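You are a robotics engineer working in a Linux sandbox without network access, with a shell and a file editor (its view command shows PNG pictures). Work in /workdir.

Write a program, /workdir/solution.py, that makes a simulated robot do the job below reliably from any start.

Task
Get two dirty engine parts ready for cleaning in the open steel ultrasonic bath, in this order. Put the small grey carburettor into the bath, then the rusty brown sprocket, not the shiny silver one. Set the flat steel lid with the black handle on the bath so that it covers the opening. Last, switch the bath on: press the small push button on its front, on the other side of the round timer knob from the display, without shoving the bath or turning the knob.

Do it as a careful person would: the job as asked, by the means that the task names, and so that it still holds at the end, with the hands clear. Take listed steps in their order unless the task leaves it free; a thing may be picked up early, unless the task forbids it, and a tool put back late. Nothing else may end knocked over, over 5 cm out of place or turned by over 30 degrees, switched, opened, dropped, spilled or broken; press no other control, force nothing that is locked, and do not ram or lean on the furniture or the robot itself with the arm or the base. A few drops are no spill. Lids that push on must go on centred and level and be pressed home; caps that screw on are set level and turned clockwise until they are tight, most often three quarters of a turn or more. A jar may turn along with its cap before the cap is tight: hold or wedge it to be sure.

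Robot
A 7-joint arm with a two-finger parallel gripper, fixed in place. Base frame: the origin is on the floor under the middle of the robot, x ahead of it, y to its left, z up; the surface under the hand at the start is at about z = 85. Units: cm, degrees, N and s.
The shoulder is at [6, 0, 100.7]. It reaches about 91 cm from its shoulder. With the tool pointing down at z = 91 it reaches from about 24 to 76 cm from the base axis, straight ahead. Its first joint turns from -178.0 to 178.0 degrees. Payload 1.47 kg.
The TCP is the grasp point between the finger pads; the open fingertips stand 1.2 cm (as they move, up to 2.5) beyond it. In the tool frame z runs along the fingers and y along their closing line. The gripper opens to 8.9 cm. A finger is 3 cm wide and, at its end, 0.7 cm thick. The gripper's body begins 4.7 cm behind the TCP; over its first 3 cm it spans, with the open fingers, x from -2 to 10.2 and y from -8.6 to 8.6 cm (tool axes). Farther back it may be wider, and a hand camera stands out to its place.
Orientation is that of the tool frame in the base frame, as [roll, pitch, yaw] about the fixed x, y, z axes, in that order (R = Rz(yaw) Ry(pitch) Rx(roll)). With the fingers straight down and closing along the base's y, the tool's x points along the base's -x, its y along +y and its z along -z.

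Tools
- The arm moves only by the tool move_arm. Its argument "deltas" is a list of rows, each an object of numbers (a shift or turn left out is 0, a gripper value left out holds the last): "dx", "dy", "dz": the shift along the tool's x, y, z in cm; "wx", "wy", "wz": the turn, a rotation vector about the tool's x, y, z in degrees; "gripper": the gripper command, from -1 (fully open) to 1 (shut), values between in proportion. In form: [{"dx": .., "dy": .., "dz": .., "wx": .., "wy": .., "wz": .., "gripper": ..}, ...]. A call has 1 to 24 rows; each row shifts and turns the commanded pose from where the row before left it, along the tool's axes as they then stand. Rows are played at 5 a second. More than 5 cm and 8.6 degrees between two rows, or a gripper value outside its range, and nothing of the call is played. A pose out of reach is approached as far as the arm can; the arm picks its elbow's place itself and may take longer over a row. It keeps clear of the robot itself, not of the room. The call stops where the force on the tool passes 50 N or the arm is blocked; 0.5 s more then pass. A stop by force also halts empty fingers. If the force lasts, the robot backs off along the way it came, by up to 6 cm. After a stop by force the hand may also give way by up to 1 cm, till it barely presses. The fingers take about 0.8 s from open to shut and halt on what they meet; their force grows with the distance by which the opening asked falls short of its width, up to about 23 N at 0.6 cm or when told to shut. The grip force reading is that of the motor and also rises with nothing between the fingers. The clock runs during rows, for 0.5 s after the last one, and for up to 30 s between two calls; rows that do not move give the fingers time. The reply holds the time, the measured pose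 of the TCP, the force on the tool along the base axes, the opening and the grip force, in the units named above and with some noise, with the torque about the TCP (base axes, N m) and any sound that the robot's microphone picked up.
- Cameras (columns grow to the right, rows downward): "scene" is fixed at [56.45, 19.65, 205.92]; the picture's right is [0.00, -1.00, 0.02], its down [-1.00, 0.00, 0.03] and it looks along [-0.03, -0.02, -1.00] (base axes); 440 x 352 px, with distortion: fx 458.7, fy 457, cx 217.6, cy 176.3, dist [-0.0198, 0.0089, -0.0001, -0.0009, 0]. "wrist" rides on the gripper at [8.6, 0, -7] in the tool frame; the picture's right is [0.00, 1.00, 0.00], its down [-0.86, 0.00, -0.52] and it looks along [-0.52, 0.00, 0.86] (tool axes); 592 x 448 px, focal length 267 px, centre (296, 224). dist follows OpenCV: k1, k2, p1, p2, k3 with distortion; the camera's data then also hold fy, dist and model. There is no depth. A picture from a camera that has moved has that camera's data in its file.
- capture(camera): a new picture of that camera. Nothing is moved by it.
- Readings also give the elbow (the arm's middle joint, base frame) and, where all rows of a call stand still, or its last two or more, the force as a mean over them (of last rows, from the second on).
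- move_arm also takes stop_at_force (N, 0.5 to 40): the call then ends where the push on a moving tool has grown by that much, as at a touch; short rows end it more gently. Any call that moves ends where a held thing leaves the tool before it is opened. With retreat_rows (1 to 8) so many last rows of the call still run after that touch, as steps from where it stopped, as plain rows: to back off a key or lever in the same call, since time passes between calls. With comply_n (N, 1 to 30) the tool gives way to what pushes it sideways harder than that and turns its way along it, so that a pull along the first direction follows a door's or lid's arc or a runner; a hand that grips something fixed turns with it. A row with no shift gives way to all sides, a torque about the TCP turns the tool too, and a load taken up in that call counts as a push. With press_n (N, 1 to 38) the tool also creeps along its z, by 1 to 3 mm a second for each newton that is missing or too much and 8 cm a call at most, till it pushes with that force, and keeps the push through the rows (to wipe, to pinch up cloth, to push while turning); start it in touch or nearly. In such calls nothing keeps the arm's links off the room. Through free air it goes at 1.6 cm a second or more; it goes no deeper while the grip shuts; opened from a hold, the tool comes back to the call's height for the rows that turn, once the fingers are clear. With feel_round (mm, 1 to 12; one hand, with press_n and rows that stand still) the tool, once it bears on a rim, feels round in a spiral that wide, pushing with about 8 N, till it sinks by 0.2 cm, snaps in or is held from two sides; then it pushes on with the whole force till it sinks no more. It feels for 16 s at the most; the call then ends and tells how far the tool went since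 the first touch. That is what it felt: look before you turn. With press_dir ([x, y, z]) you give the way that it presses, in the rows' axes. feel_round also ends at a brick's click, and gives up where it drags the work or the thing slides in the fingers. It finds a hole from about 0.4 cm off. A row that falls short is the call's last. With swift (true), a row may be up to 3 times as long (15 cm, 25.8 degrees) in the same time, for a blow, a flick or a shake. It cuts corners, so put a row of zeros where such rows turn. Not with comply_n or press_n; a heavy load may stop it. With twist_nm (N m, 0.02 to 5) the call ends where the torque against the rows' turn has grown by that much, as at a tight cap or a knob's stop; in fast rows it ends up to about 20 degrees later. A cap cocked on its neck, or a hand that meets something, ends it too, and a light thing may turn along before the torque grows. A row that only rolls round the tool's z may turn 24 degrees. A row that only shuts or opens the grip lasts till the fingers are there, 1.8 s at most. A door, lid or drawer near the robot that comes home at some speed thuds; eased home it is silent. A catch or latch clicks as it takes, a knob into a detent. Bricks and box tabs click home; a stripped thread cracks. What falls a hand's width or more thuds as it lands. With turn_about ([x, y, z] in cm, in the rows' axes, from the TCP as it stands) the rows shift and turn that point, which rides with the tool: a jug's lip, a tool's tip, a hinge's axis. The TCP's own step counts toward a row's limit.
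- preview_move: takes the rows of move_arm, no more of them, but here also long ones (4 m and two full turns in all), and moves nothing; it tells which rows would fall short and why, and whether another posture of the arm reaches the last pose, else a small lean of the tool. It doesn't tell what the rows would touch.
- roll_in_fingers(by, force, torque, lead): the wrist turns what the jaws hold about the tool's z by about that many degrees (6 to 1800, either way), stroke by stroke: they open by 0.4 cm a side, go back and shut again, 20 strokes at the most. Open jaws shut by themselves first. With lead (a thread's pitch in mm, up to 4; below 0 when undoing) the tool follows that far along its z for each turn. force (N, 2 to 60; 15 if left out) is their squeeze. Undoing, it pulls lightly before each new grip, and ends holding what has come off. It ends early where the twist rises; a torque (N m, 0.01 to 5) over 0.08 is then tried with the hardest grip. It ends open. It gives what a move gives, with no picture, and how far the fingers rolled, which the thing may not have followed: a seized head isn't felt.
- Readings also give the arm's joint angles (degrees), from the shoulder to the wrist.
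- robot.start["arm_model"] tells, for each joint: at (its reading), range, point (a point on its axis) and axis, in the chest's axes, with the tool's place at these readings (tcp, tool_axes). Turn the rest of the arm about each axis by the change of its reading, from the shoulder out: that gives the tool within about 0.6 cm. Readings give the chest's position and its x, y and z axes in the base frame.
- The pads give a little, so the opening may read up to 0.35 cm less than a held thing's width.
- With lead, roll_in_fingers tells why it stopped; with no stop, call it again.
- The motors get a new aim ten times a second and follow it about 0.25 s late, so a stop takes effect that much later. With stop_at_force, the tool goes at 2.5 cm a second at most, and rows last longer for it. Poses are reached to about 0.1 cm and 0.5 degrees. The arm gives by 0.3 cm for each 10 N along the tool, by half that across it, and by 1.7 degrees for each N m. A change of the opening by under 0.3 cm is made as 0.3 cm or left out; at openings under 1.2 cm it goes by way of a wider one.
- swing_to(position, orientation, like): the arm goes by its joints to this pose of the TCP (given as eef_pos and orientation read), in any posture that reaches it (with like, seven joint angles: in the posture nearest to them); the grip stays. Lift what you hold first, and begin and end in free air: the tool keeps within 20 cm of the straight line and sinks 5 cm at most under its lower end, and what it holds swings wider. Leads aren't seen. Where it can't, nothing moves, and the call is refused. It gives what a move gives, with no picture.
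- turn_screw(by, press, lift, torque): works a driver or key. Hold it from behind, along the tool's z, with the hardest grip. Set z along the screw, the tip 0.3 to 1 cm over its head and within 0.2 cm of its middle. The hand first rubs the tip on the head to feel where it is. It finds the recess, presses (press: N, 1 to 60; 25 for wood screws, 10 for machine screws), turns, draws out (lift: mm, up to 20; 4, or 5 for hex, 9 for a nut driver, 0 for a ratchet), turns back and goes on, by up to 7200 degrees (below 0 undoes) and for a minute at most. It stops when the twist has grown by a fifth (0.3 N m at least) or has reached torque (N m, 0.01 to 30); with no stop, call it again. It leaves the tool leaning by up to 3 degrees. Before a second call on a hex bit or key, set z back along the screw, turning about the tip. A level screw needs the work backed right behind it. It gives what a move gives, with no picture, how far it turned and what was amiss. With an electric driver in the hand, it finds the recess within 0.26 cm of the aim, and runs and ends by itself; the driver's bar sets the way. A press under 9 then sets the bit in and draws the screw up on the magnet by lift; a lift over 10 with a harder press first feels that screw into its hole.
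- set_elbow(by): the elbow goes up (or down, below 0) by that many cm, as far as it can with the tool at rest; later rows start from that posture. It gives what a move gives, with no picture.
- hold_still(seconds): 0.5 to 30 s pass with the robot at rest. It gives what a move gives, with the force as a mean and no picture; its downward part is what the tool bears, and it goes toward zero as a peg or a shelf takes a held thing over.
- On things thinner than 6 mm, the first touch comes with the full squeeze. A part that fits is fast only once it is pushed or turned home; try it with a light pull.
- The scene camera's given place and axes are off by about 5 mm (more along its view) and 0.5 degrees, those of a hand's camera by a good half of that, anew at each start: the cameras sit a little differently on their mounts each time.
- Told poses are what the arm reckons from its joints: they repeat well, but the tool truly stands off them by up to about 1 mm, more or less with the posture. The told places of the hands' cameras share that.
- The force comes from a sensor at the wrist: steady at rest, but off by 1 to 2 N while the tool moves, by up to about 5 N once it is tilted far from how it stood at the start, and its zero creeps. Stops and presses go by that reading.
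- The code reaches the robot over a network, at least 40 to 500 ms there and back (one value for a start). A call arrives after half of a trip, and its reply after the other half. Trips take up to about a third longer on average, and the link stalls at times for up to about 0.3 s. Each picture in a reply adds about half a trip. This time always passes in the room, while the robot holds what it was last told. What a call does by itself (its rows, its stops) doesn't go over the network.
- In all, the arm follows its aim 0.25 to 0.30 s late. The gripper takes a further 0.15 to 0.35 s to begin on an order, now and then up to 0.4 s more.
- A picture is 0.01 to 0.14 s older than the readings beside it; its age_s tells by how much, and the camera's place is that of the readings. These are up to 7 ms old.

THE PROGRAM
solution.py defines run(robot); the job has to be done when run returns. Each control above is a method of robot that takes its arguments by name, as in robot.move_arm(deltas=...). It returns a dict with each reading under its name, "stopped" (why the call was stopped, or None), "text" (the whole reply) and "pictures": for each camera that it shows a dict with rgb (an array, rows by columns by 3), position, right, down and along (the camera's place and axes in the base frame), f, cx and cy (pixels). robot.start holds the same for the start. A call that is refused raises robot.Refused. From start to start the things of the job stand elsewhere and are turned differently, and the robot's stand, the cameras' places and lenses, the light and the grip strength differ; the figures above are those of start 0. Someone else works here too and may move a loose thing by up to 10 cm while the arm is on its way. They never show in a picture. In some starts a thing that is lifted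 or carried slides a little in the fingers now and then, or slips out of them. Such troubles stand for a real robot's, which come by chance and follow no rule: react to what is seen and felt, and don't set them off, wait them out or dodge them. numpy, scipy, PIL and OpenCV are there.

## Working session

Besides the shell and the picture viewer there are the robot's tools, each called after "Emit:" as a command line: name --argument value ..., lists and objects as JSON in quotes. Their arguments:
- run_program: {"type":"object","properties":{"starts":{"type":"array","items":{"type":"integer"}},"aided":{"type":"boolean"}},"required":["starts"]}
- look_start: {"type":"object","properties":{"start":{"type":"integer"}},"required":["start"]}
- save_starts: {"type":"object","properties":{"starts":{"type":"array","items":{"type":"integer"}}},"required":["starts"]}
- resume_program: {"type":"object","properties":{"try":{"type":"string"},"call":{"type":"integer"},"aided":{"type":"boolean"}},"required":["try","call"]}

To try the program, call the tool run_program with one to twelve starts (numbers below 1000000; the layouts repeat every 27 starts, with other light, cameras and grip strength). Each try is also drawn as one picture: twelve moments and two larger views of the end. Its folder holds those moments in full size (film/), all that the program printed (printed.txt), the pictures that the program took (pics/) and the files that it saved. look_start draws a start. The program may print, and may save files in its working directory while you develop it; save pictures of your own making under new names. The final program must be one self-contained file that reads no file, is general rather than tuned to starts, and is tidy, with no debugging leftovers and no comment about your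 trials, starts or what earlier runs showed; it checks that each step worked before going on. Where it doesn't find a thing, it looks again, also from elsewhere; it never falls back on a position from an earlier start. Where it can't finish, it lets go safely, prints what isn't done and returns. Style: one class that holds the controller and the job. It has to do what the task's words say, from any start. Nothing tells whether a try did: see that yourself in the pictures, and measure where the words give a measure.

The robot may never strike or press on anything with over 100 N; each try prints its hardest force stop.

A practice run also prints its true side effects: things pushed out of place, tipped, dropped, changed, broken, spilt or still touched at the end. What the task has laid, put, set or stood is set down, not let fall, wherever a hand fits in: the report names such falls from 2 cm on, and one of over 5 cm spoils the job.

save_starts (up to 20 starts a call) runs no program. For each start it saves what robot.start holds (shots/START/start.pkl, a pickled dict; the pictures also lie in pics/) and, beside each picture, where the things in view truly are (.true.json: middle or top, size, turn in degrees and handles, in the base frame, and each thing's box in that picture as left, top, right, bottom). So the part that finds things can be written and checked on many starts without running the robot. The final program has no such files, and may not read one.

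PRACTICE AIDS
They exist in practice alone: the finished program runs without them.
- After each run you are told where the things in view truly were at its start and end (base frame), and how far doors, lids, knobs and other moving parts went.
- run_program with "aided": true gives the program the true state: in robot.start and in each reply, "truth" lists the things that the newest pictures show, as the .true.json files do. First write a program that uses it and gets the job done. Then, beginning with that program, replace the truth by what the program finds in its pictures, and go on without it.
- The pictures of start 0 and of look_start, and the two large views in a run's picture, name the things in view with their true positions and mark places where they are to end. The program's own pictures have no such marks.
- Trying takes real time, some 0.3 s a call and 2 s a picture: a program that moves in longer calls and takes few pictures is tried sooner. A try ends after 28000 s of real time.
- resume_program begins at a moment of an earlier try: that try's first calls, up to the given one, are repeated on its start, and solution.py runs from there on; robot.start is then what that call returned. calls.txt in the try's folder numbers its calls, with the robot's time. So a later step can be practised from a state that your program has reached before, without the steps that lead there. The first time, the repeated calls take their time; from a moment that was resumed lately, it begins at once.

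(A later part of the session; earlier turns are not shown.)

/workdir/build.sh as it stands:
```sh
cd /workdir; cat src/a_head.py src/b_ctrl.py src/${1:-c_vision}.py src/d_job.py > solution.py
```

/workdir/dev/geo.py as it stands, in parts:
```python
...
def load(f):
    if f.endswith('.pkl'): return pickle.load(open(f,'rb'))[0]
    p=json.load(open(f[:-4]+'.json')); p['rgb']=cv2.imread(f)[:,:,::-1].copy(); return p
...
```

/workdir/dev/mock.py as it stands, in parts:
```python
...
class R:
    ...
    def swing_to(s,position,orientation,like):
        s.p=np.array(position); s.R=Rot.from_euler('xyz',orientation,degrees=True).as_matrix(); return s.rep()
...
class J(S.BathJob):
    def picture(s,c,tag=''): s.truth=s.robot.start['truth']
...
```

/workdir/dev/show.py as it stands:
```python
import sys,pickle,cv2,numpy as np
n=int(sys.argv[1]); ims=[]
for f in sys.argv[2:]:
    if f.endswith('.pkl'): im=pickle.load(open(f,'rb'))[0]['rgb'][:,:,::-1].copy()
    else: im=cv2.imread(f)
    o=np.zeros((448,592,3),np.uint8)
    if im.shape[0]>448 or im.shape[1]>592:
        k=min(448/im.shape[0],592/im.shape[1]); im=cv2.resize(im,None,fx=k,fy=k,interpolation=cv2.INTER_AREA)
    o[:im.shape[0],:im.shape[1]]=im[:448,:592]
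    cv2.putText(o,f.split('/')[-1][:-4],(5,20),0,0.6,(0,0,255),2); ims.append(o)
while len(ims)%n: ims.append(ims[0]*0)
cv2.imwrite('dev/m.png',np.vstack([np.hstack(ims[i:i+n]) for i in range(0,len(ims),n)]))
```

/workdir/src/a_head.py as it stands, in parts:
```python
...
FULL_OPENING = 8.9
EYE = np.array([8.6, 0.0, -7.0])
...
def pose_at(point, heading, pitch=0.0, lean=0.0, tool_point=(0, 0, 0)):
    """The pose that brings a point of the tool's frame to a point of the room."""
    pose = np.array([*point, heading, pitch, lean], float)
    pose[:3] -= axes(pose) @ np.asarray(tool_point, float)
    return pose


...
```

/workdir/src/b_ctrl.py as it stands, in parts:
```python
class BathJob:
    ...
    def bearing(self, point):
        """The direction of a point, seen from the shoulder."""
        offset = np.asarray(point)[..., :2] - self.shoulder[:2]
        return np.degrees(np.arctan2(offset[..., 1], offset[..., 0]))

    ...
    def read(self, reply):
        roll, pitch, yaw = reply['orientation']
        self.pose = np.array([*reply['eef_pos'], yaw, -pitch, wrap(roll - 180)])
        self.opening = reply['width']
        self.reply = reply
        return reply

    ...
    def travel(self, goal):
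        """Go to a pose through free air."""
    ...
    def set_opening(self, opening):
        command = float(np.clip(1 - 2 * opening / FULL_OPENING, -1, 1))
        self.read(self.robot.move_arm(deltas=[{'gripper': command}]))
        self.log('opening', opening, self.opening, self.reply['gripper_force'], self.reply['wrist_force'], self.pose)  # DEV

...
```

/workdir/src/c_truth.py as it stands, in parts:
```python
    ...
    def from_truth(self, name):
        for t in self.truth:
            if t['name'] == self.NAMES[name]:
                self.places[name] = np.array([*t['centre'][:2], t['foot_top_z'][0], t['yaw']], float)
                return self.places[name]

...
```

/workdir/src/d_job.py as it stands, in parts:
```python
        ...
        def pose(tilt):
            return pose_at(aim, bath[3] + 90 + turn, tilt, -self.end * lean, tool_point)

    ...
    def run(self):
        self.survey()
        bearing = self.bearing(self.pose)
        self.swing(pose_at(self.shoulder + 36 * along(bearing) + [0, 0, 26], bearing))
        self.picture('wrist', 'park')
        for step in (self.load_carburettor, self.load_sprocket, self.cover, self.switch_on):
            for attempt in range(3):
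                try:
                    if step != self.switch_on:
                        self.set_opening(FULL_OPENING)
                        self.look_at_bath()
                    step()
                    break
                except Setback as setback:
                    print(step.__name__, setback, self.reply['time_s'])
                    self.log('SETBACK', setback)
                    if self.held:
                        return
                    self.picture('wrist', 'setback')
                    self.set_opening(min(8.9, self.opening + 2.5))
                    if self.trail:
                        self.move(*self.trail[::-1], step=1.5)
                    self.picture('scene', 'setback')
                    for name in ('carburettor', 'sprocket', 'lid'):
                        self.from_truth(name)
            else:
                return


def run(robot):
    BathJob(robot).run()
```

```bash
cd /workdir
python3 -c "
import pickle,numpy as np
for n in range(27):
    s=pickle.load(open(f'shots/{n}/start.pkl','rb'))
    p=np.array(s['eef_pos']); print(n,p,s['orientation'],s['joint angles'],round(np.degrees(np.arctan2(p[1],p[0]-6))), s['arm_model']['point'][0], s['chest position'])
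print(s['arm_model'])
"; cat dev/kin.py
```

```text
0 [ 35.91  -7.95 124.69] [179.9, 0.0, -179.9] [-93.0, -37.3, 39.1, 88.4, 26.1, 119.6, 133.4] -15 [6.0, 0.0, 0.0] [-0.0, -0.01, 100.7]
1 [ 31.81  -3.6  127.46] [179.8, 0.1, 179.9] [-90.9, -42.1, 32.2, 85.5, 27.5, 128.7, 132.2] -8 [6.0, 0.0, 0.0] [0.0, 0.0, 100.71]
2 [ 31.75   4.62 129.68] [-180.0, 0.0, -180.0] [73.4, -31.0, -29.9, 79.8, -18.6, 126.3, -144.1] 10 [6.0, 0.0, 0.0] [-0.0, -0.0, 100.69]
3 [ 16.07 -27.7  129.18] [-179.9, 0.0, 180.0] [-65.3, -18.1, -3.1, 78.5, -1.1, 119.5, 111.3] -70 [6.0, 0.0, 0.0] [0.01, 0.0, 100.69]
4 [ 32.6   21.71 126.2 ] [-179.9, 0.0, -180.0] [26.0, -13.8, 9.9, 80.6, 2.5, 113.0, -143.4] 39 [6.0, 0.0, 0.0] [-0.0, -0.01, 100.71]
5 [ 27.31 -28.07 122.01] [179.8, 0.0, 179.9] [-52.7, -16.6, -0.1, 91.4, 0.1, 105.3, 127.3] -53 [6.0, 0.0, 0.0] [-0.01, 0.0, 100.7]
6 [-10.72  37.68 122.13] [-180.0, 0.1, -179.9] [112.0, -5.2, 1.8, 80.0, 0.1, 105.1, -66.2] 114 [6.0, 0.0, 0.0] [-0.0, -0.01, 100.71]
7 [ 26.   -18.75 129.52] [179.8, 0.0, -180.0] [-35.1, -21.0, -4.8, 79.9, -1.8, 121.1, 139.4] -43 [6.0, 0.0, 0.0] [0.01, 0.02, 100.71]
8 [ 18.9   25.95 129.63] [-180.0, 0.0, 179.9] [62.3, -18.2, 0.8, 77.6, 0.3, 120.6, -116.7] 64 [6.0, 0.0, 0.0] [0.0, 0.0, 100.71]
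9 [ 31.44  -6.04 129.83] [-179.9, 0.1, 180.0] [-41.3, -24.1, 15.3, 80.4, 7.3, 122.7, 156.6] -13 [6.0, 0.0, 0.0] [0.01, 0.01, 100.7]
10 [ 25.62  26.3  126.54] [-180.0, 0.0, -180.0] [52.9, -15.9, 0.3, 82.1, 0.1, 113.8, -126.8] 53 [6.0, 0.0, 0.0] [-0.0, 0.01, 100.69]
11 [ 35.07  20.47 124.88] [-180.0, 0.0, 180.0] [47.4, -13.2, -9.3, 82.7, -2.3, 110.3, -142.5] 35 [6.0, 0.0, 0.0] [-0.01, -0.01, 100.7]
12 [ 37.52 -11.35 124.34] [180.0, 0.1, -179.9] [-40.1, -18.3, 14.2, 87.9, 4.8, 109.7, 155.0] -20 [6.0, 0.0, 0.0] [-0.0, -0.01, 100.7]
13 [ 39.1   -1.23 126.12] [180.0, 0.1, -180.0] [-102.3, -42.8, 43.9, 79.3, 36.9, 128.0, 137.8] -2 [6.0, 0.0, 0.0] [-0.02, 0.01, 100.72]
14 [ 29.57  12.35 127.71] [-180.0, 0.0, -179.9] [69.4, -28.7, -21.8, 86.5, -11.8, 119.9, -136.0] 28 [6.0, 0.0, 0.0] [0.0, -0.01, 100.7]
15 [ 25.77 -19.02 130.97] [179.9, 0.1, 179.8] [-30.0, -18.8, -8.4, 74.7, -3.2, 123.9, 140.4] -44 [6.0, 0.0, 0.0] [0.01, -0.0, 100.71]
16 [ 20.83  24.33 129.03] [179.9, 0.0, 179.9] [57.5, -20.1, 0.7, 80.4, 0.3, 119.5, -121.6] 59 [6.0, 0.0, 0.0] [0.0, -0.01, 100.71]
17 [ 20.6   24.57 131.38] [-179.9, 0.0, 179.9] [59.2, -15.8, 0.1, 71.4, 0.0, 124.4, -120.7] 59 [6.0, 0.0, 0.0] [-0.01, 0.0, 100.69]
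18 [ 23.03  22.33 127.71] [180.0, 0.0, -179.9] [51.7, -22.6, 0.6, 85.2, 0.3, 117.3, -127.8] 53 [6.0, 0.0, 0.0] [-0.02, -0.01, 100.71]
19 [ 28.33  14.94 129.17] [-180.0, 0.0, 179.9] [59.4, -23.6, -14.4, 81.7, -6.7, 121.1, -137.2] 34 [6.0, 0.0, 0.0] [0.01, -0.0, 100.69]
20 [ 25.32  27.78 125.92] [-180.0, 0.0, 179.9] [54.7, -14.9, 0.4, 82.5, 0.1, 112.4, -124.8] 55 [6.0, 0.0, 0.0] [0.01, 0.01, 100.71]
21 [ 31.92   2.85 129.71] [180.0, 0.0, -180.0] [73.4, -32.2, -30.8, 79.5, -20.0, 127.2, -145.8] 6 [6.0, 0.0, 0.0] [-0.0, -0.01, 100.71]
22 [ 30.91   8.23 131.94] [-179.9, 0.1, -179.9] [70.8, -23.6, -27.8, 71.8, -13.9, 128.5, -143.8] 18 [6.0, 0.0, 0.0] [-0.01, 0.01, 100.71]
23 [ 27.25  28.15 124.87] [180.0, -0.1, -180.0] [52.3, -13.5, 0.5, 83.2, 0.2, 110.3, -127.2] 53 [6.0, 0.0, 0.0] [-0.01, -0.01, 100.67]
24 [ 28.17  15.24 131.45] [180.0, 0.0, 180.0] [59.9, -19.6, -14.9, 73.4, -6.1, 125.4, -137.7] 35 [6.0, 0.0, 0.0] [-0.0, 0.01, 100.7]
25 [ 31.56   5.62 128.85] [180.0, 0.0, 179.9] [76.0, -32.7, -29.6, 82.5, -19.1, 125.1, -140.8] 12 [6.0, 0.0, 0.0] [-0.01, -0.02, 100.68]
26 [ 31.79  -3.64 127.4 ] [-180.0, 0.0, -180.0] [66.9, -39.2, -31.4, 86.3, -24.1, 126.0, -153.1] -8 [6.0, 0.0, 0.0] [0.01, -0.01, 100.69]
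{'at': [66.92, -39.22, -31.39, 86.35, -24.07, 126.02, -153.11], 'range': [[-175.0, 175.0], [-116.0, 118.0], [-175.0, 175.0], [-3.0, 181.0], [-175.0, 175.0], [-95.0, 178.0], [-175.0, 175.0]], 'point': [[6.0, 0.0, 0.0], [6.0, 0.0, 0.0], [-1.26, -17.04, 22.7], [2.61, -14.92, 25.53], [25.03, -7.07, 51.4], [25.03, -7.07, 51.4], [31.81, -3.64, 41.7]], 'axis': [[0.0, 0.0, 1.0], [-0.92, 0.392, 0.0], [-0.2479, -0.5816, 0.7748], [-0.6271, 0.7059, 0.3293], [0.7211, 0.3664, 0.588], [-0.4525, 0.8917, -0.0007], [0.0001, -0.0007, -1.0]], 'slides': [False, False, False, False, False, False, False], 'tcp': [31.81, -3.65, 26.72], 'tool_axes': [[-1.0, -0.0003, -0.0001], [-0.0003, 1.0, -0.0007], [0.0001, -0.0007, -1.0]]}
import numpy as np,pickle
from scipy.spatial.transform import Rotation as Rot
for s in (0,1,6,11,25):
    d=pickle.load(open(f'shots/{s}/start.pkl','rb'))
    m=d['arm_model']
    P=np.array(m['point']);A=np.array(m['axis']);at=np.array(m['at'])
    R=np.eye(3);t=np.zeros(3)
    print(s,d['chest position'],m['range'])
    for i in range(7):
        p=R@P[i]+t;a=R@A[i]
        print('  ',np.round(p,2),np.round(a,3))
        Ri=Rot.from_rotvec(A[i]/np.linalg.norm(A[i])*np.radians(-at[i])).as_matrix()
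        t=R@(P[i]-Ri@P[i])+t;R=R@Ri
    print('  tcp',np.round(R@m['tcp']+t,2),np.round(R@np.array(m['tool_axes']).T,3).tolist())
```

```bash
cd /workdir && cat > solution.py <<'EOF'
import numpy as np
def run(robot):
    def sw(b, r, z, h=None, like=None):
        p=[6+r*np.cos(np.radians(b)), r*np.sin(np.radians(b)), z]
        try:
            kw = dict(like=like) if like else {}
            x=robot.swing_to(position=p, orientation=[180,0,b if h is None else h], **kw)
            print('ok',b,r,z,h,x['joint angles'],x['time_s'])
        except robot.Refused as e: print('refused',b,r,z,h,e)
    sw(113.9,36,126.7,like=[113.9,0,0,80,0,100,0])
    sw(113.9,36,126.7)
    sw(113.9,41,124,like=[113.9,0,0,80,0,100,0])
    sw(113.9,36,126.7,like=[113.9,0,0,80,0,100,0])
    sw(90,36,126.7,like=[90,0,0,80,0,100,0])
    sw(113.9,36,126.7,like=[113.9,0,0,80,0,100,0])
    sw(130,36,126.7,like=[130,0,0,80,0,100,0])
EOF
```

```text
(no output)
```

Emit:
run_program --starts '[6]' --aided true

```text
start 6: the program ran to its end; ended at 3 s after 7 calls; force stops 0; side effects: none; picture: runs/013_start6/film.png
truly, at the start (base frame, cm): carburettor middle [34.5, 38.7, 89.3], turned -42.0 degrees; ultrasonic bath middle [43.2, 65.9, 94.0], turned -45.0 degrees; worn drive sprocket middle [17.5, 44.7, 85.3], turned 75.0 degrees; bath lid middle [4.8, 61.9, 86.6], turned -112.0 degrees
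truly, at the end (base frame, cm): carburettor middle [34.5, 38.7, 89.3], turned -42.0 degrees; ultrasonic bath middle [43.2, 65.9, 94.0], turned -45.0 degrees; worn drive sprocket middle [17.5, 44.7, 85.3], turned 75.0 degrees; bath lid middle [4.8, 61.9, 86.6], turned -112.0 degrees
refused 113.9 36 126.7 None it found no way there; nothing moved
refused 113.9 36 126.7 None it found no way there; nothing moved
refused 113.9 41 124 None it found no way there; nothing moved
refused 113.9 36 126.7 None it found no way there; nothing moved
ok 90 36 126.7 None [93.3, -9.7, -2.7, 75.8, -0.4, 113.9, 0.5] 2.5
refused 113.9 36 126.7 None it found no way there; nothing moved
refused 130 36 126.7 None it found no way there; nothing moved
```

View /workdir/runs/013_start6/film.png

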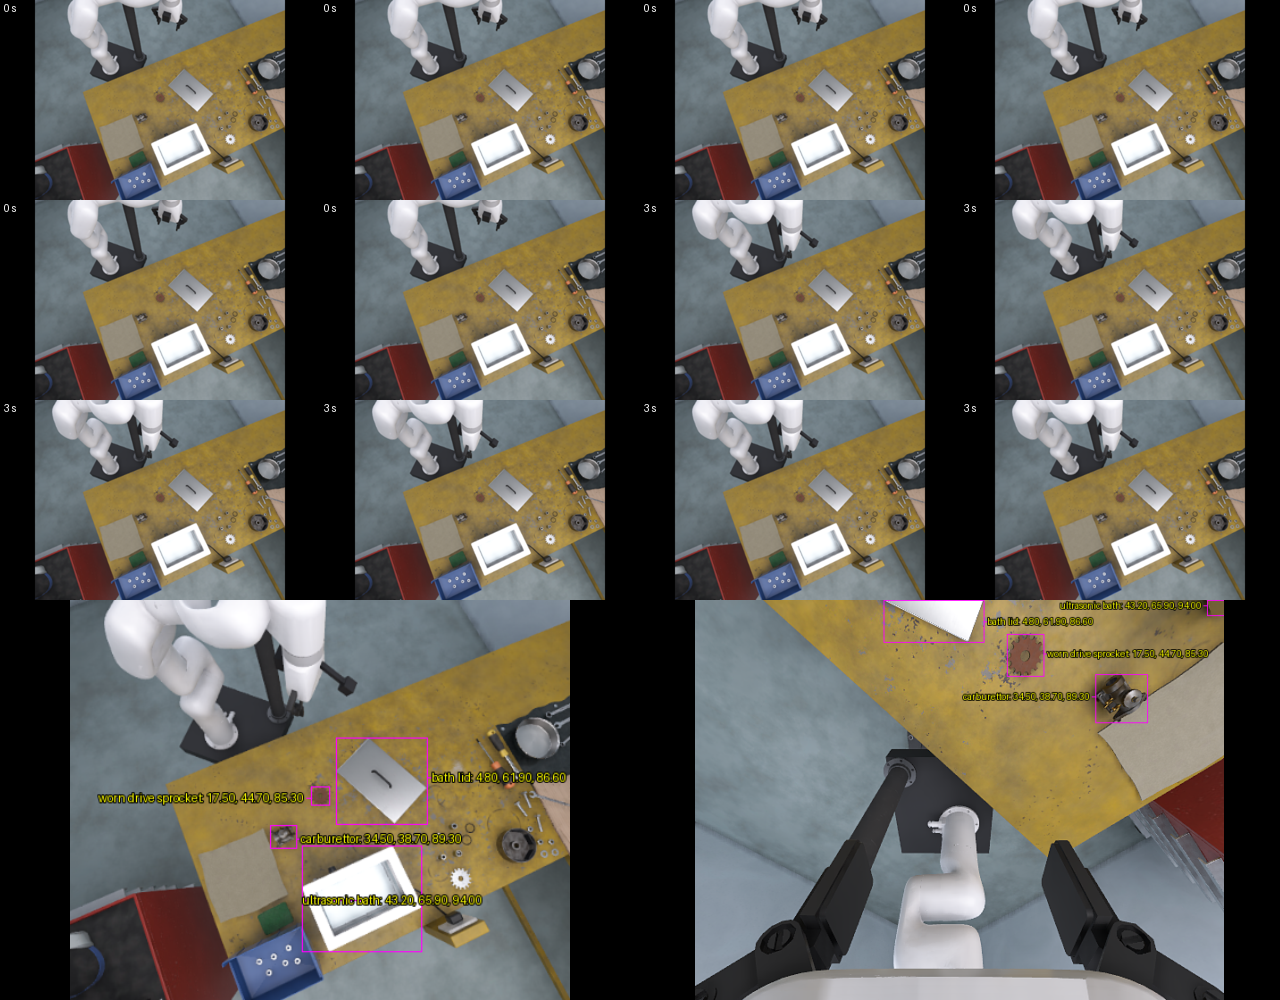

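```bash
cd /workdir && python3 - <<'EOF'
s=open('src/d_job.py').read()
s=s.replace("bearing = self.bearing(self.pose)\n        self.swing","bearing = np.clip(self.bearing(self.pose), -60, 60)\n        self.swing")
s=s.replace("""                    self.picture('scene', 'setback')
""","""                    self.picture('scene', 'setback')
                    print([(t['name'], t['centre'], t.get('tilt')) for t in self.truth if t['name'] in self.NAMES.values() and t['name'][0] != 'u'])
                    if any(t.get('tilt', 0) > 20 for t in self.truth if t['name'] == 'carburettor') and step == self.load_carburettor:
                        self.from_truth('carburettor')
                        c = self.places['carburettor']; c[2] = 85
                        b = self.bearing(c)
                        for side, pitch in [(0, 20), (70, 0), (-70, 0)]:
                            try:
                                self.set_opening(FULL_OPENING)
                                self.travel(pose_at(c[:3] + [0, 0, 3], b + side, pitch, tool_point=EYE + np.array([-0.4, 0, 0.92]) * 26))
                                self.picture('wrist', 'carb_lying')
                            except Setback as e:
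                                print(e)
                        return
""")
open('src/d_job.py','w').write(s)
EOF
sh build.sh c_truth
```

```text
(no output)
```

Emit:
run_program --starts '[6,7,8,9,10,12,13,15,16,17]' --aided true

```text
start 6: the program ran to its end; ended at 165 s after 90 calls; force stops 0; side effects: none; picture: runs/014_start6/film.png
truly, at the start (base frame, cm): carburettor middle [34.5, 38.7, 89.3], turned -42.0 degrees; ultrasonic bath middle [43.2, 65.9, 94.0], turned -45.0 degrees; worn drive sprocket middle [17.5, 44.7, 85.3], turned 75.0 degrees; bath lid middle [4.8, 61.9, 86.6], turned -112.0 degrees
truly, at the end (base frame, cm): ultrasonic bath middle [43.2, 65.9, 94.0], turned -45.0 degrees; bath lid middle [43.4, 65.9, 104.6], turned 134.0 degrees; ultrasonic bath power button middle [43.5, 52.8, 87.6], slid to -0.0 (shut 0.0, open 0.2); ultrasonic bath timer knob middle [38.8, 56.7, 88.2], turned to 0.0 degrees (shut 0.0, open 270.0); microfibre cloth middle [50.8, 31.0, 85.3], its own corners [[34.4, 31.2, 85.3], [49.8, 15.1, 85.3], [66.3, 30.6, 85.5], [50.8, 46.8, 85.4]], 100% lying open; sponge middle [58.6, 45.9, 86.6]; nut middle [65.4, 52.7, 85.8], turned -45.0 degrees; parts bin middle [70.0, 50.9, 91.2], turned 45.0 degrees; nut middle [69.3, 49.5, 85.8], turned 1.0 degrees; nut middle [67.9, 56.6, 85.8], turned 70.0 degrees; nut middle [69.6, 53.4, 85.8], turned -22.0 degrees; nut middle [72.1, 46.0, 85.8], turned 47.0 degrees; nut middle [73.9, 49.9, 85.8], turned 24.0 degrees; ultrasonic bath cord middle [37.3, 86.6, 88.9]; 17 mm socket middle [16.7, 85.4, 86.3], turned -116.0 degrees
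truly, parts that move: ultrasonic bath timer knob turns from 0 (shut) to 270 (open) degrees: 0 at the start, 0 to 0 on the way, 0 at the end; ultrasonic bath power button slides from 0 (shut) to 2 (open) mm: -0 at the start, -0 to 1.7 on the way, -0 at the end

start 7: the program ran to its end; ended at 44 s after 30 calls; force stops 0; side effects: carburettor was dropped, not set down; carburettor was let fall 10 cm into its place; picture: runs/014_start7/film.png
truly, at the start (base frame, cm): carburettor middle [53.6, -1.9, 89.3], turned 14.0 degrees; ultrasonic bath middle [77.2, 6.0, 94.0], turned -90.0 degrees; worn drive sprocket middle [47.1, 9.5, 85.3], turned -63.0 degrees; bath lid middle [51.2, 34.6, 86.6], turned -60.0 degrees
truly, at the end (base frame, cm): carburettor middle [45.9, -5.4, 87.3], turned -42.0 degrees; ultrasonic bath middle [77.2, 6.0, 94.0], turned -90.0 degrees; worn drive sprocket middle [47.1, 9.5, 85.3], turned -63.0 degrees; bath lid middle [51.2, 34.6, 86.6], turned -60.0 degrees; ultrasonic bath power button middle [68.2, -3.5, 87.6], slid to -0.0 (shut 0.0, open 0.2); microfibre cloth middle [57.8, -24.0, 85.3], its own corners [[46.4, -12.2, 85.3], [45.9, -34.6, 85.3], [68.5, -35.3, 85.5], [69.0, -12.9, 85.4]], 100% lying open; ultrasonic bath timer knob middle [67.6, 2.6, 88.2], turned to 0.0 degrees (shut 0.0, open 270.0); sponge middle [73.9, -19.0, 86.6]
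truly, parts that move: ultrasonic bath power button slides from 0 (shut) to 2 (open) mm: -0 at the start, -0 to -0 on the way, -0 at the end; ultrasonic bath timer knob turns from 0 (shut) to 270 (open) degrees: 0 at the start, 0 to 0 on the way, 0 at the end
load_carburettor the carburettor slipped out of the fingers 27.4
[('carburettor', [45.9, -5.4, 87.3], 109), ('worn drive sprocket', [47.1, 9.5, 85.3], 0), ('bath lid', [51.2, 34.6, 86.6], 0)]

start 8: the program ran to its end; ended at 200 s after 109 calls; force stops 0; side effects: none; picture: runs/014_start8/film.png
truly, at the start (base frame, cm): carburettor middle [38.4, 7.7, 89.3], turned -113.0 degrees; ultrasonic bath middle [75.1, 9.6, 94.0], turned -84.0 degrees; worn drive sprocket middle [52.9, 4.1, 85.3], turned 170.0 degrees; bath lid middle [46.7, 30.4, 86.6], turned 110.0 degrees
truly, at the end (base frame, cm): ultrasonic bath middle [75.1, 9.6, 94.0], turned -84.0 degrees; bath lid middle [75.1, 9.8, 104.6], turned -84.0 degrees; ultrasonic bath power button middle [67.1, -0.7, 87.6], slid to -0.0 (shut 0.0, open 0.2); ultrasonic bath timer knob middle [65.8, 5.3, 88.2], turned to 0.0 degrees (shut 0.0, open 270.0); microfibre cloth middle [57.8, -19.0, 85.3], its own corners [[46.4, -7.2, 85.3], [45.9, -29.6, 85.3], [68.5, -30.3, 85.5], [69.0, -7.9, 85.4]], 100% lying open; sponge middle [73.9, -14.0, 86.6]; nut middle [83.5, -14.0, 85.8], turned -90.0 degrees; nut middle [84.0, -19.0, 85.8], turned -44.0 degrees; parts bin middle [85.5, -18.5, 91.2], turned 0.0 degrees; nut middle [87.0, -16.5, 85.8], turned -67.0 degrees; nut middle [83.5, -23.5, 85.8], turned 2.0 degrees; nut middle [87.5, -22.0, 85.8], turned -21.0 degrees; ultrasonic bath cord middle [85.8, 28.4, 89.9]
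truly, parts that move: ultrasonic bath timer knob turns from 0 (shut) to 270 (open) degrees: 0 at the start, 0 to 0 on the way, 0 at the end; ultrasonic bath power button slides from 0 (shut) to 2 (open) mm: -0 at the start, -0 to 1.8 on the way, -0 at the end
cover the lid slipped out of the fingers 126.6
[('bath lid', [48.6, 26.2, 86.6], 0)]

start 9: the program ran to its end; ended at 243 s after 125 calls; force stops 0; side effects: none; picture: runs/014_start9/film.png
truly, at the start (base frame, cm): carburettor middle [39.9, 20.2, 89.3], turned -125.0 degrees; ultrasonic bath middle [77.2, 11.0, 94.0], turned -90.0 degrees; worn drive sprocket middle [52.2, 4.0, 85.3], turned 128.0 degrees; bath lid middle [45.3, 48.2, 86.6], turned 40.0 degrees
truly, at the end (base frame, cm): ultrasonic bath middle [77.2, 11.0, 94.0], turned -90.0 degrees; bath lid middle [77.5, 11.1, 104.6], turned -90.0 degrees; ultrasonic bath power button middle [68.2, 1.5, 87.6], slid to -0.0 (shut 0.0, open 0.2); ultrasonic bath timer knob middle [67.6, 7.6, 88.2], turned to 0.0 degrees (shut 0.0, open 270.0); microfibre cloth middle [57.8, -19.0, 85.3], its own corners [[46.4, -7.2, 85.3], [45.9, -29.6, 85.3], [68.5, -30.3, 85.5], [69.0, -7.9, 85.4]], 100% lying open; sponge middle [73.9, -14.0, 86.6]; parts bin middle [85.5, -18.5, 91.2], turned 0.0 degrees; ultrasonic bath cord middle [87.6, 29.8, 88.9]; 17 mm socket middle [72.2, 43.5, 86.3], turned -161.0 degrees
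truly, parts that move: ultrasonic bath timer knob turns from 0 (shut) to 270 (open) degrees: 0 at the start, 0 to 0 on the way, 0 at the end; ultrasonic bath power button slides from 0 (shut) to 2 (open) mm: -0 at the start, -0 to 1.7 on the way, -0 at the end
load_carburettor the fingers did not get the carburettor 26.6
[('carburettor', [31.8, 20.6, 89.3], 0), ('worn drive sprocket', [52.2, 4.0, 85.3], 0), ('bath lid', [45.3, 48.2, 86.6], 0)]
load_carburettor the carburettor slipped out of the fingers 59.2
[('carburettor', [34.6, 20.9, 89.3], 0), ('worn drive sprocket', [52.2, 4.0, 85.3], 0), ('bath lid', [45.3, 48.2, 86.6], 0)]

start 10: the program crashed; ended at 72 s after 49 calls; force stops 0; side effects: old sprocket was dropped, not set down; worn drive sprocket was let fall 16 cm into its place; picture: runs/014_start10/film.png
truly, at the start (base frame, cm): carburettor middle [45.8, 16.8, 89.3], turned 32.0 degrees; ultrasonic bath middle [74.8, 11.6, 94.0], turned -87.0 degrees; worn drive sprocket middle [49.2, 2.2, 85.3], turned -10.0 degrees; bath lid middle [55.6, 43.5, 86.6], turned -102.0 degrees
truly, at the end (base frame, cm): ultrasonic bath middle [74.8, 11.6, 94.0], turned -87.0 degrees; bath lid middle [55.6, 43.5, 86.6], turned -102.0 degrees; ultrasonic bath timer knob middle [65.3, 7.8, 88.2], turned to 0.0 degrees (shut 0.0, open 270.0); ultrasonic bath plug middle [93.8, 32.0, 99.0], turned -90.0 degrees; ultrasonic bath cord middle [86.0, 29.8, 89.5]; sponge middle [73.9, -14.0, 86.6]; parts bin middle [85.5, -18.5, 91.2], turned 0.0 degrees; microfibre cloth middle [57.8, -19.0, 85.3], its own corners [[46.4, -7.2, 85.3], [45.9, -29.6, 85.3], [68.5, -30.3, 85.5], [69.0, -7.9, 85.4]], 100% lying open
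truly, parts that move: ultrasonic bath power button slides from 0 (shut) to 2 (open) mm: -0 at the start, -0 to -0 on the way, -0 at the end; ultrasonic bath timer knob turns from 0 (shut) to 270 (open) degrees: 0 at the start, 0 to 0 on the way, 0 at the end
load_sprocket the sprocket slipped out of the fingers 67.3
[('bath lid', [55.6, 43.5, 86.6], 0)]
Traceback (most recent call last):
  File "solution.py", line 642, in run
    BathJob(robot).run()
    ~~~~~~~~~~~~~~~~~~^^
  File "solution.py", line 610, in run
    step()
    ~~~~^^
  File "solution.py", line 510, in load_sprocket
    grasp = self.approach('sprocket', 0.5, options, opening)
  File "solution.py", line 418, in approach
    self.travel(self.look_pose(to_base(self.places[name], [0, 0, height]), 26))
                                       ~~~~~~~~~~~^^^^^^
KeyError: 'sprocket'

start 12: the program ran to its end; ended at 265 s after 141 calls; force stops 0; side effects: none; picture: runs/014_start12/film.png
truly, at the start (base frame, cm): carburettor middle [45.3, -11.4, 89.3], turned 145.0 degrees; ultrasonic bath middle [62.4, -46.8, 94.0], turned -135.0 degrees; worn drive sprocket middle [34.4, -18.7, 85.3], turned -50.0 degrees; bath lid middle [72.7, -0.7, 86.6], turned 61.0 degrees; ultrasonic bath power button middle [49.3, -47.1, 87.6], slid to -0.0 (shut 0.0, open 0.2)
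truly, at the end (base frame, cm): ultrasonic bath middle [62.4, -46.8, 94.0], turned -135.0 degrees; bath lid middle [62.4, -46.8, 104.6], turned 44.0 degrees; ultrasonic bath power button middle [49.3, -47.1, 87.6], slid to -0.0 (shut 0.0, open 0.2); ultrasonic bath timer knob middle [53.2, -42.4, 88.2], turned to 0.0 degrees (shut 0.0, open 270.0); microfibre cloth middle [27.4, -54.3, 85.3], its own corners [[27.7, -37.9, 85.3], [11.5, -53.4, 85.3], [27.0, -69.8, 85.5], [43.2, -54.4, 85.4]], 100% lying open; sponge middle [42.4, -62.2, 86.6]; parts bin middle [47.4, -73.5, 91.2], turned -45.0 degrees; nut middle [46.0, -72.8, 85.8], turned -89.0 degrees; nut middle [46.3, -77.4, 85.8], turned -66.0 degrees; ultrasonic bath cord middle [83.1, -40.8, 88.9]; 17 mm socket middle [81.8, -20.3, 86.3], turned 154.0 degrees; 10 mm socket middle [84.9, -26.2, 86.3], turned 35.0 degrees
truly, parts that move: ultrasonic bath power button slides from 0 (shut) to 2 (open) mm: -0 at the start, -0 to 1.9 on the way, -0 at the end; ultrasonic bath timer knob turns from 0 (shut) to 270 (open) degrees: 0 at the start, 0 to 0 on the way, 0 at the end
load_carburettor the carburettor slipped out of the fingers 27.6
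[('carburettor', [45.0, -12.0, 89.3], 0), ('worn drive sprocket', [34.4, -18.7, 85.3], 0), ('bath lid', [72.7, -0.7, 86.6], 0)]
load_carburettor the fingers did not get the carburettor 54.7
[('carburettor', [47.0, -5.2, 89.3], 0), ('worn drive sprocket', [34.4, -18.7, 85.3], 0), ('bath lid', [72.7, -0.7, 86.6], 0)]
cover the lid slipped out of the fingers 185.4
[('bath lid', [73.1, -0.8, 86.6], 0)]

start 13: the program ran to its end; ended at 200 s after 88 calls; force stops 0; side effects: none; picture: runs/014_start13/film.png
truly, at the start (base frame, cm): carburettor middle [36.1, 14.5, 89.3], turned -166.0 degrees; ultrasonic bath middle [77.2, 11.0, 94.0], turned -90.0 degrees; worn drive sprocket middle [45.9, 9.8, 85.3], turned 44.0 degrees; bath lid middle [45.5, 45.9, 86.6], turned 126.0 degrees; ultrasonic bath power button middle [68.2, 1.5, 87.6], slid to -0.0 (shut 0.0, open 0.2)
truly, at the end (base frame, cm): ultrasonic bath middle [77.2, 11.0, 94.0], turned -90.0 degrees; bath lid middle [77.3, 10.9, 104.6], turned 90.0 degrees; ultrasonic bath power button middle [68.2, 1.5, 87.6], slid to -0.0 (shut 0.0, open 0.2); ultrasonic bath timer knob middle [67.6, 7.6, 88.2], turned to 0.0 degrees (shut 0.0, open 270.0); microfibre cloth middle [57.8, -19.0, 85.3], its own corners [[46.4, -7.2, 85.3], [45.9, -29.6, 85.3], [68.5, -30.3, 85.5], [69.0, -7.9, 85.4]], 100% lying open; sponge middle [73.9, -14.0, 86.6]; nut middle [83.5, -14.0, 85.8], turned -90.0 degrees; parts bin middle [85.5, -18.5, 91.2], turned 0.0 degrees; nut middle [84.0, -19.0, 85.8], turned -44.0 degrees; nut middle [87.0, -16.5, 85.8], turned -67.0 degrees; nut middle [83.5, -23.5, 85.8], turned 2.0 degrees; nut middle [87.5, -22.0, 85.8], turned -21.0 degrees; ultrasonic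 bath cord middle [87.6, 29.8, 88.9]; 17 mm socket middle [72.2, 43.5, 86.3], turned -161.0 degrees
truly, parts that move: ultrasonic bath power button slides from 0 (shut) to 2 (open) mm: -0 at the start, -0 to 1.8 on the way, -0 at the end; ultrasonic bath timer knob turns from 0 (shut) to 270 (open) degrees: 0 at the start, 0 to 0 on the way, 0 at the end

start 15: the program ran to its end; ended at 154 s after 87 calls; force stops 0; side effects: none; picture: runs/014_start15/film.png
truly, at the start (base frame, cm): carburettor middle [56.5, -1.8, 89.3], turned -65.0 degrees; ultrasonic bath middle [82.2, 11.0, 94.0], turned -90.0 degrees; worn drive sprocket middle [42.1, 4.8, 85.3], turned -96.0 degrees; bath lid middle [58.8, 29.0, 86.6], turned 66.0 degrees
truly, at the end (base frame, cm): ultrasonic bath middle [82.2, 11.0, 94.0], turned -90.0 degrees; bath lid middle [82.4, 11.3, 104.6], turned 89.0 degrees; ultrasonic bath power button middle [73.2, 1.5, 87.6], slid to -0.0 (shut 0.0, open 0.2); ultrasonic bath timer knob middle [72.6, 7.6, 88.2], turned to 0.0 degrees (shut 0.0, open 270.0); microfibre cloth middle [62.8, -19.0, 85.3], its own corners [[51.4, -7.2, 85.3], [50.9, -29.6, 85.3], [73.5, -30.3, 85.5], [74.0, -7.9, 85.4]], 100% lying open; sponge middle [78.9, -14.0, 86.6]; nut middle [88.5, -14.0, 85.8], turned -90.0 degrees; parts bin middle [90.5, -18.5, 91.2], turned 0.0 degrees; nut middle [89.0, -19.0, 85.8], turned -44.0 degrees; nut middle [93.0, -13.0, 85.8], turned 25.0 degrees; nut middle [92.0, -16.5, 85.8], turned -67.0 degrees; nut middle [88.5, -23.5, 85.8], turned 2.0 degrees; nut middle [92.5, -22.0, 85.8], turned -21.0 degrees; ultrasonic bath cord middle [92.6, 29.8, 88.9]; 17 mm socket middle [77.2, 43.5, 86.3],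 turned -161.0 degrees; 10 mm socket middle [83.5, 41.5, 86.3], turned 80.0 degrees
truly, parts that move: ultrasonic bath timer knob turns from 0 (shut) to 270 (open) degrees: 0 at the start, 0 to 0 on the way, 0 at the end; ultrasonic bath power button slides from 0 (shut) to 2 (open) mm: -0 at the start, -0 to 1.8 on the way, -0 at the end

start 16: the program ran to its end; ended at 167 s after 87 calls; force stops 0; side effects: none; picture: runs/014_start16/film.png
truly, at the start (base frame, cm): carburettor middle [64.5, -4.9, 89.3], turned -7.0 degrees; ultrasonic bath middle [82.2, 6.0, 94.0], turned -90.0 degrees; worn drive sprocket middle [49.6, -4.2, 85.3], turned 164.0 degrees; bath lid middle [53.6, 34.7, 86.6], turned -75.0 degrees
truly, at the end (base frame, cm): ultrasonic bath middle [82.2, 6.0, 94.0], turned -90.0 degrees; bath lid middle [82.4, 6.0, 104.6], turned -89.0 degrees; ultrasonic bath power button middle [73.2, -3.5, 87.6], slid to -0.0 (shut 0.0, open 0.2); ultrasonic bath timer knob middle [72.6, 2.6, 88.2], turned to 0.0 degrees (shut 0.0, open 270.0); microfibre cloth middle [62.8, -24.0, 85.3], its own corners [[51.4, -12.2, 85.3], [50.9, -34.6, 85.3], [73.5, -35.3, 85.5], [74.0, -12.9, 85.4]], 100% lying open; sponge middle [78.9, -19.0, 86.6]; parts bin middle [90.5, -23.5, 91.2], turned 0.0 degrees; nut middle [89.0, -24.0, 85.8], turned -44.0 degrees; nut middle [92.0, -21.5, 85.8], turned -67.0 degrees; nut middle [88.5, -28.5, 85.8], turned 2.0 degrees; nut middle [92.5, -27.0, 85.8], turned -21.0 degrees; ultrasonic bath cord middle [92.6, 24.8, 88.9]; 17 mm socket middle [77.2, 38.5, 86.3], turned -161.0 degrees; 10 mm socket middle [83.5, 36.5, 86.3], turned 80.0 degrees
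truly, parts that move: ultrasonic bath timer knob turns from 0 (shut) to 270 (open) degrees: 0 at the start, 0 to 0 on the way, 0 at the end; ultrasonic bath power button slides from 0 (shut) to 2 (open) mm: -0 at the start, -0 to 1.8 on the way, -0 at the end

start 17: the program ran to its end; ended at 173 s after 91 calls; force stops 0; side effects: none; picture: runs/014_start17/film.png
truly, at the start (base frame, cm): carburettor middle [35.7, 24.3, 89.3], turned 101.0 degrees; ultrasonic bath middle [77.2, 11.0, 94.0], turned -90.0 degrees; worn drive sprocket middle [61.6, 7.9, 85.3], turned -53.0 degrees; bath lid middle [48.2, 48.8, 86.6], turned -16.0 degrees
truly, at the end (base frame, cm): ultrasonic bath middle [77.2, 11.0, 94.0], turned -90.0 degrees; bath lid middle [77.3, 11.0, 104.6], turned -89.0 degrees; ultrasonic bath power button middle [68.2, 1.5, 87.6], slid to -0.0 (shut 0.0, open 0.2); ultrasonic bath timer knob middle [67.6, 7.6, 88.2], turned to 0.0 degrees (shut 0.0, open 270.0); microfibre cloth middle [57.8, -19.0, 85.3], its own corners [[46.4, -7.2, 85.3], [45.9, -29.6, 85.3], [68.5, -30.3, 85.5], [69.0, -7.9, 85.4]], 100% lying open; sponge middle [73.9, -14.0, 86.6]; parts bin middle [85.5, -18.5, 91.2], turned 0.0 degrees; nut middle [84.0, -19.0, 85.8], turned -44.0 degrees; nut middle [87.0, -16.5, 85.8], turned -67.0 degrees; nut middle [83.5, -23.5, 85.8], turned 2.0 degrees; nut middle [87.5, -22.0, 85.8], turned -21.0 degrees; ultrasonic bath cord middle [87.6, 29.8, 88.9]; 17 mm socket middle [72.2, 43.5, 86.3], turned -161.0 degrees
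truly, parts that move: ultrasonic bath timer knob turns from 0 (shut) to 270 (open) degrees: 0 at the start, 0 to 0 on the way, 0 at the end; ultrasonic bath power button slides from 0 (shut) to 2 (open) mm: -0 at the start, -0 to 1.8 on the way, -0 at the end
```

```bash
cd /workdir && for s in 7 8 9 10 12; do echo == $s; grep -B3 "SETBACK.*slipped" runs/014_start$s/log.txt | grep -v "^pic\|^choice\|^way" | cut -c1-200; done; python3 dev/show.py 3 runs/014_start10/p1*.pkl runs/014_start7/*lying.pkl; ls runs/014_start10
```

```text
== 7
follow [ 76.1   10.   113.65   0.    21.     0.  ] -> [ 58.29   4.39 108.43   4.7   18.1   -0.1 ] [0.3, -0.1, -0.3] 1.4 [-13.0, -5.7, 17.0, 109.5, 2.1, 57.8, -1.4] stopped in row 7: the held thing lef
SETBACK the carburettor slipped out of the fingers
== 8
follow [ 47.    30.57  93.11 110.1   -0.1   13.4 ] -> [ 47.    30.6   93.12 110.1   -0.1   13.4 ] [-0.4, -0.4, -1.5] 0.79 [21.9, 20.7, 15.7, 95.2, -1.6, 77.7, -72.3] None 123.2
follow [ 61.27  19.16 109.84  32.17  -0.06  13.44] -> [ 50.78  24.79 105.87 110.1   -0.    13.4 ] [0.2, -0.3, 0.2] 0.0 [17.4, 19.9, 13.9, 75.1, -2.2, 98.8, -79.1] stopped in row 7: the held thing left
SETBACK the lid slipped out of the fingers
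== 9
follow [ 75.89  15.   113.61  -0.    22.5    0.  ] -> [ 40.    21.32 101.85  41.7   14.4    0.1 ] [0.0, -0.4, 0.1] 1.4 [23.7, -25.8, 6.2, 137.3, 7.1, 54.5, -15.5] stopped in row 5: the held thing left
SETBACK the carburettor slipped out of the fingers
== 10
follow [ 75.18   9.42 109.86   3.    16.     0.  ] -> [ 74.47   9.32 109.95   3.    15.9   -0.2 ] [0.3, -0.1, 0.5] 4.87 [16.5, 36.9, -16.1, 49.3, 9.0, 79.0, 1.3] stopped in row 16: the held thing left
SETBACK the sprocket slipped out of the fingers
== 12
opening 1.4 2.6 27.0 [0.1, -0.1, 0.2] [ 45.2  -11.31  93.32 -34.9   11.9    0.  ]
follow [ 45.2  -11.31  97.32 -34.9   11.9    0.  ] -> [ 45.21 -11.34  97.37 -34.9   11.9    0.  ] [0.0, 0.0, 0.0] 1.4 [-23.1, -20.3, 8.2, 139.3, -1.5, 49.6, 20.6] stopped in row 6: the held thing left
SETBACK the carburettor slipped out of the fingers
--
opening 0.0 0.8 26.7 [0.1, 0.3, 0.3] [ 72.21  -0.49  89.06  61.3   -0.2  -20.4 ]
follow [ 72.21  -0.49  93.06  61.3   -0.2  -20.4 ] -> [ 72.27  -0.42  93.11  61.3   -0.1  -20.5 ] [0.1, 0.2, 0.3] 0.0 [-21.0, 30.3, 29.1, 91.2, -33.9, 48.4, -38.9] stopped in row 6: the held thing lef
SETBACK the lid slipped out of the fingers
calls.txt
film
film.png
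log.txt
p01_park.pkl
p02_bath.pkl
p03_carburettor_look.pkl
p04_carburettor_near.pkl
p05_carb_around.pkl
p06_carb_held.pkl
p07_carb_over.pkl
p08_carb_down.pkl
p09_carb_after.pkl
p10_bath.pkl
p11_sprocket_look.pkl
p12_sprocket_near.pkl
p13_spr_around.pkl
p14_spr_held.pkl
p15_setback.pkl
p16_setback.pkl
p17_bath.pkl
pics
printed.txt
solution.py
```

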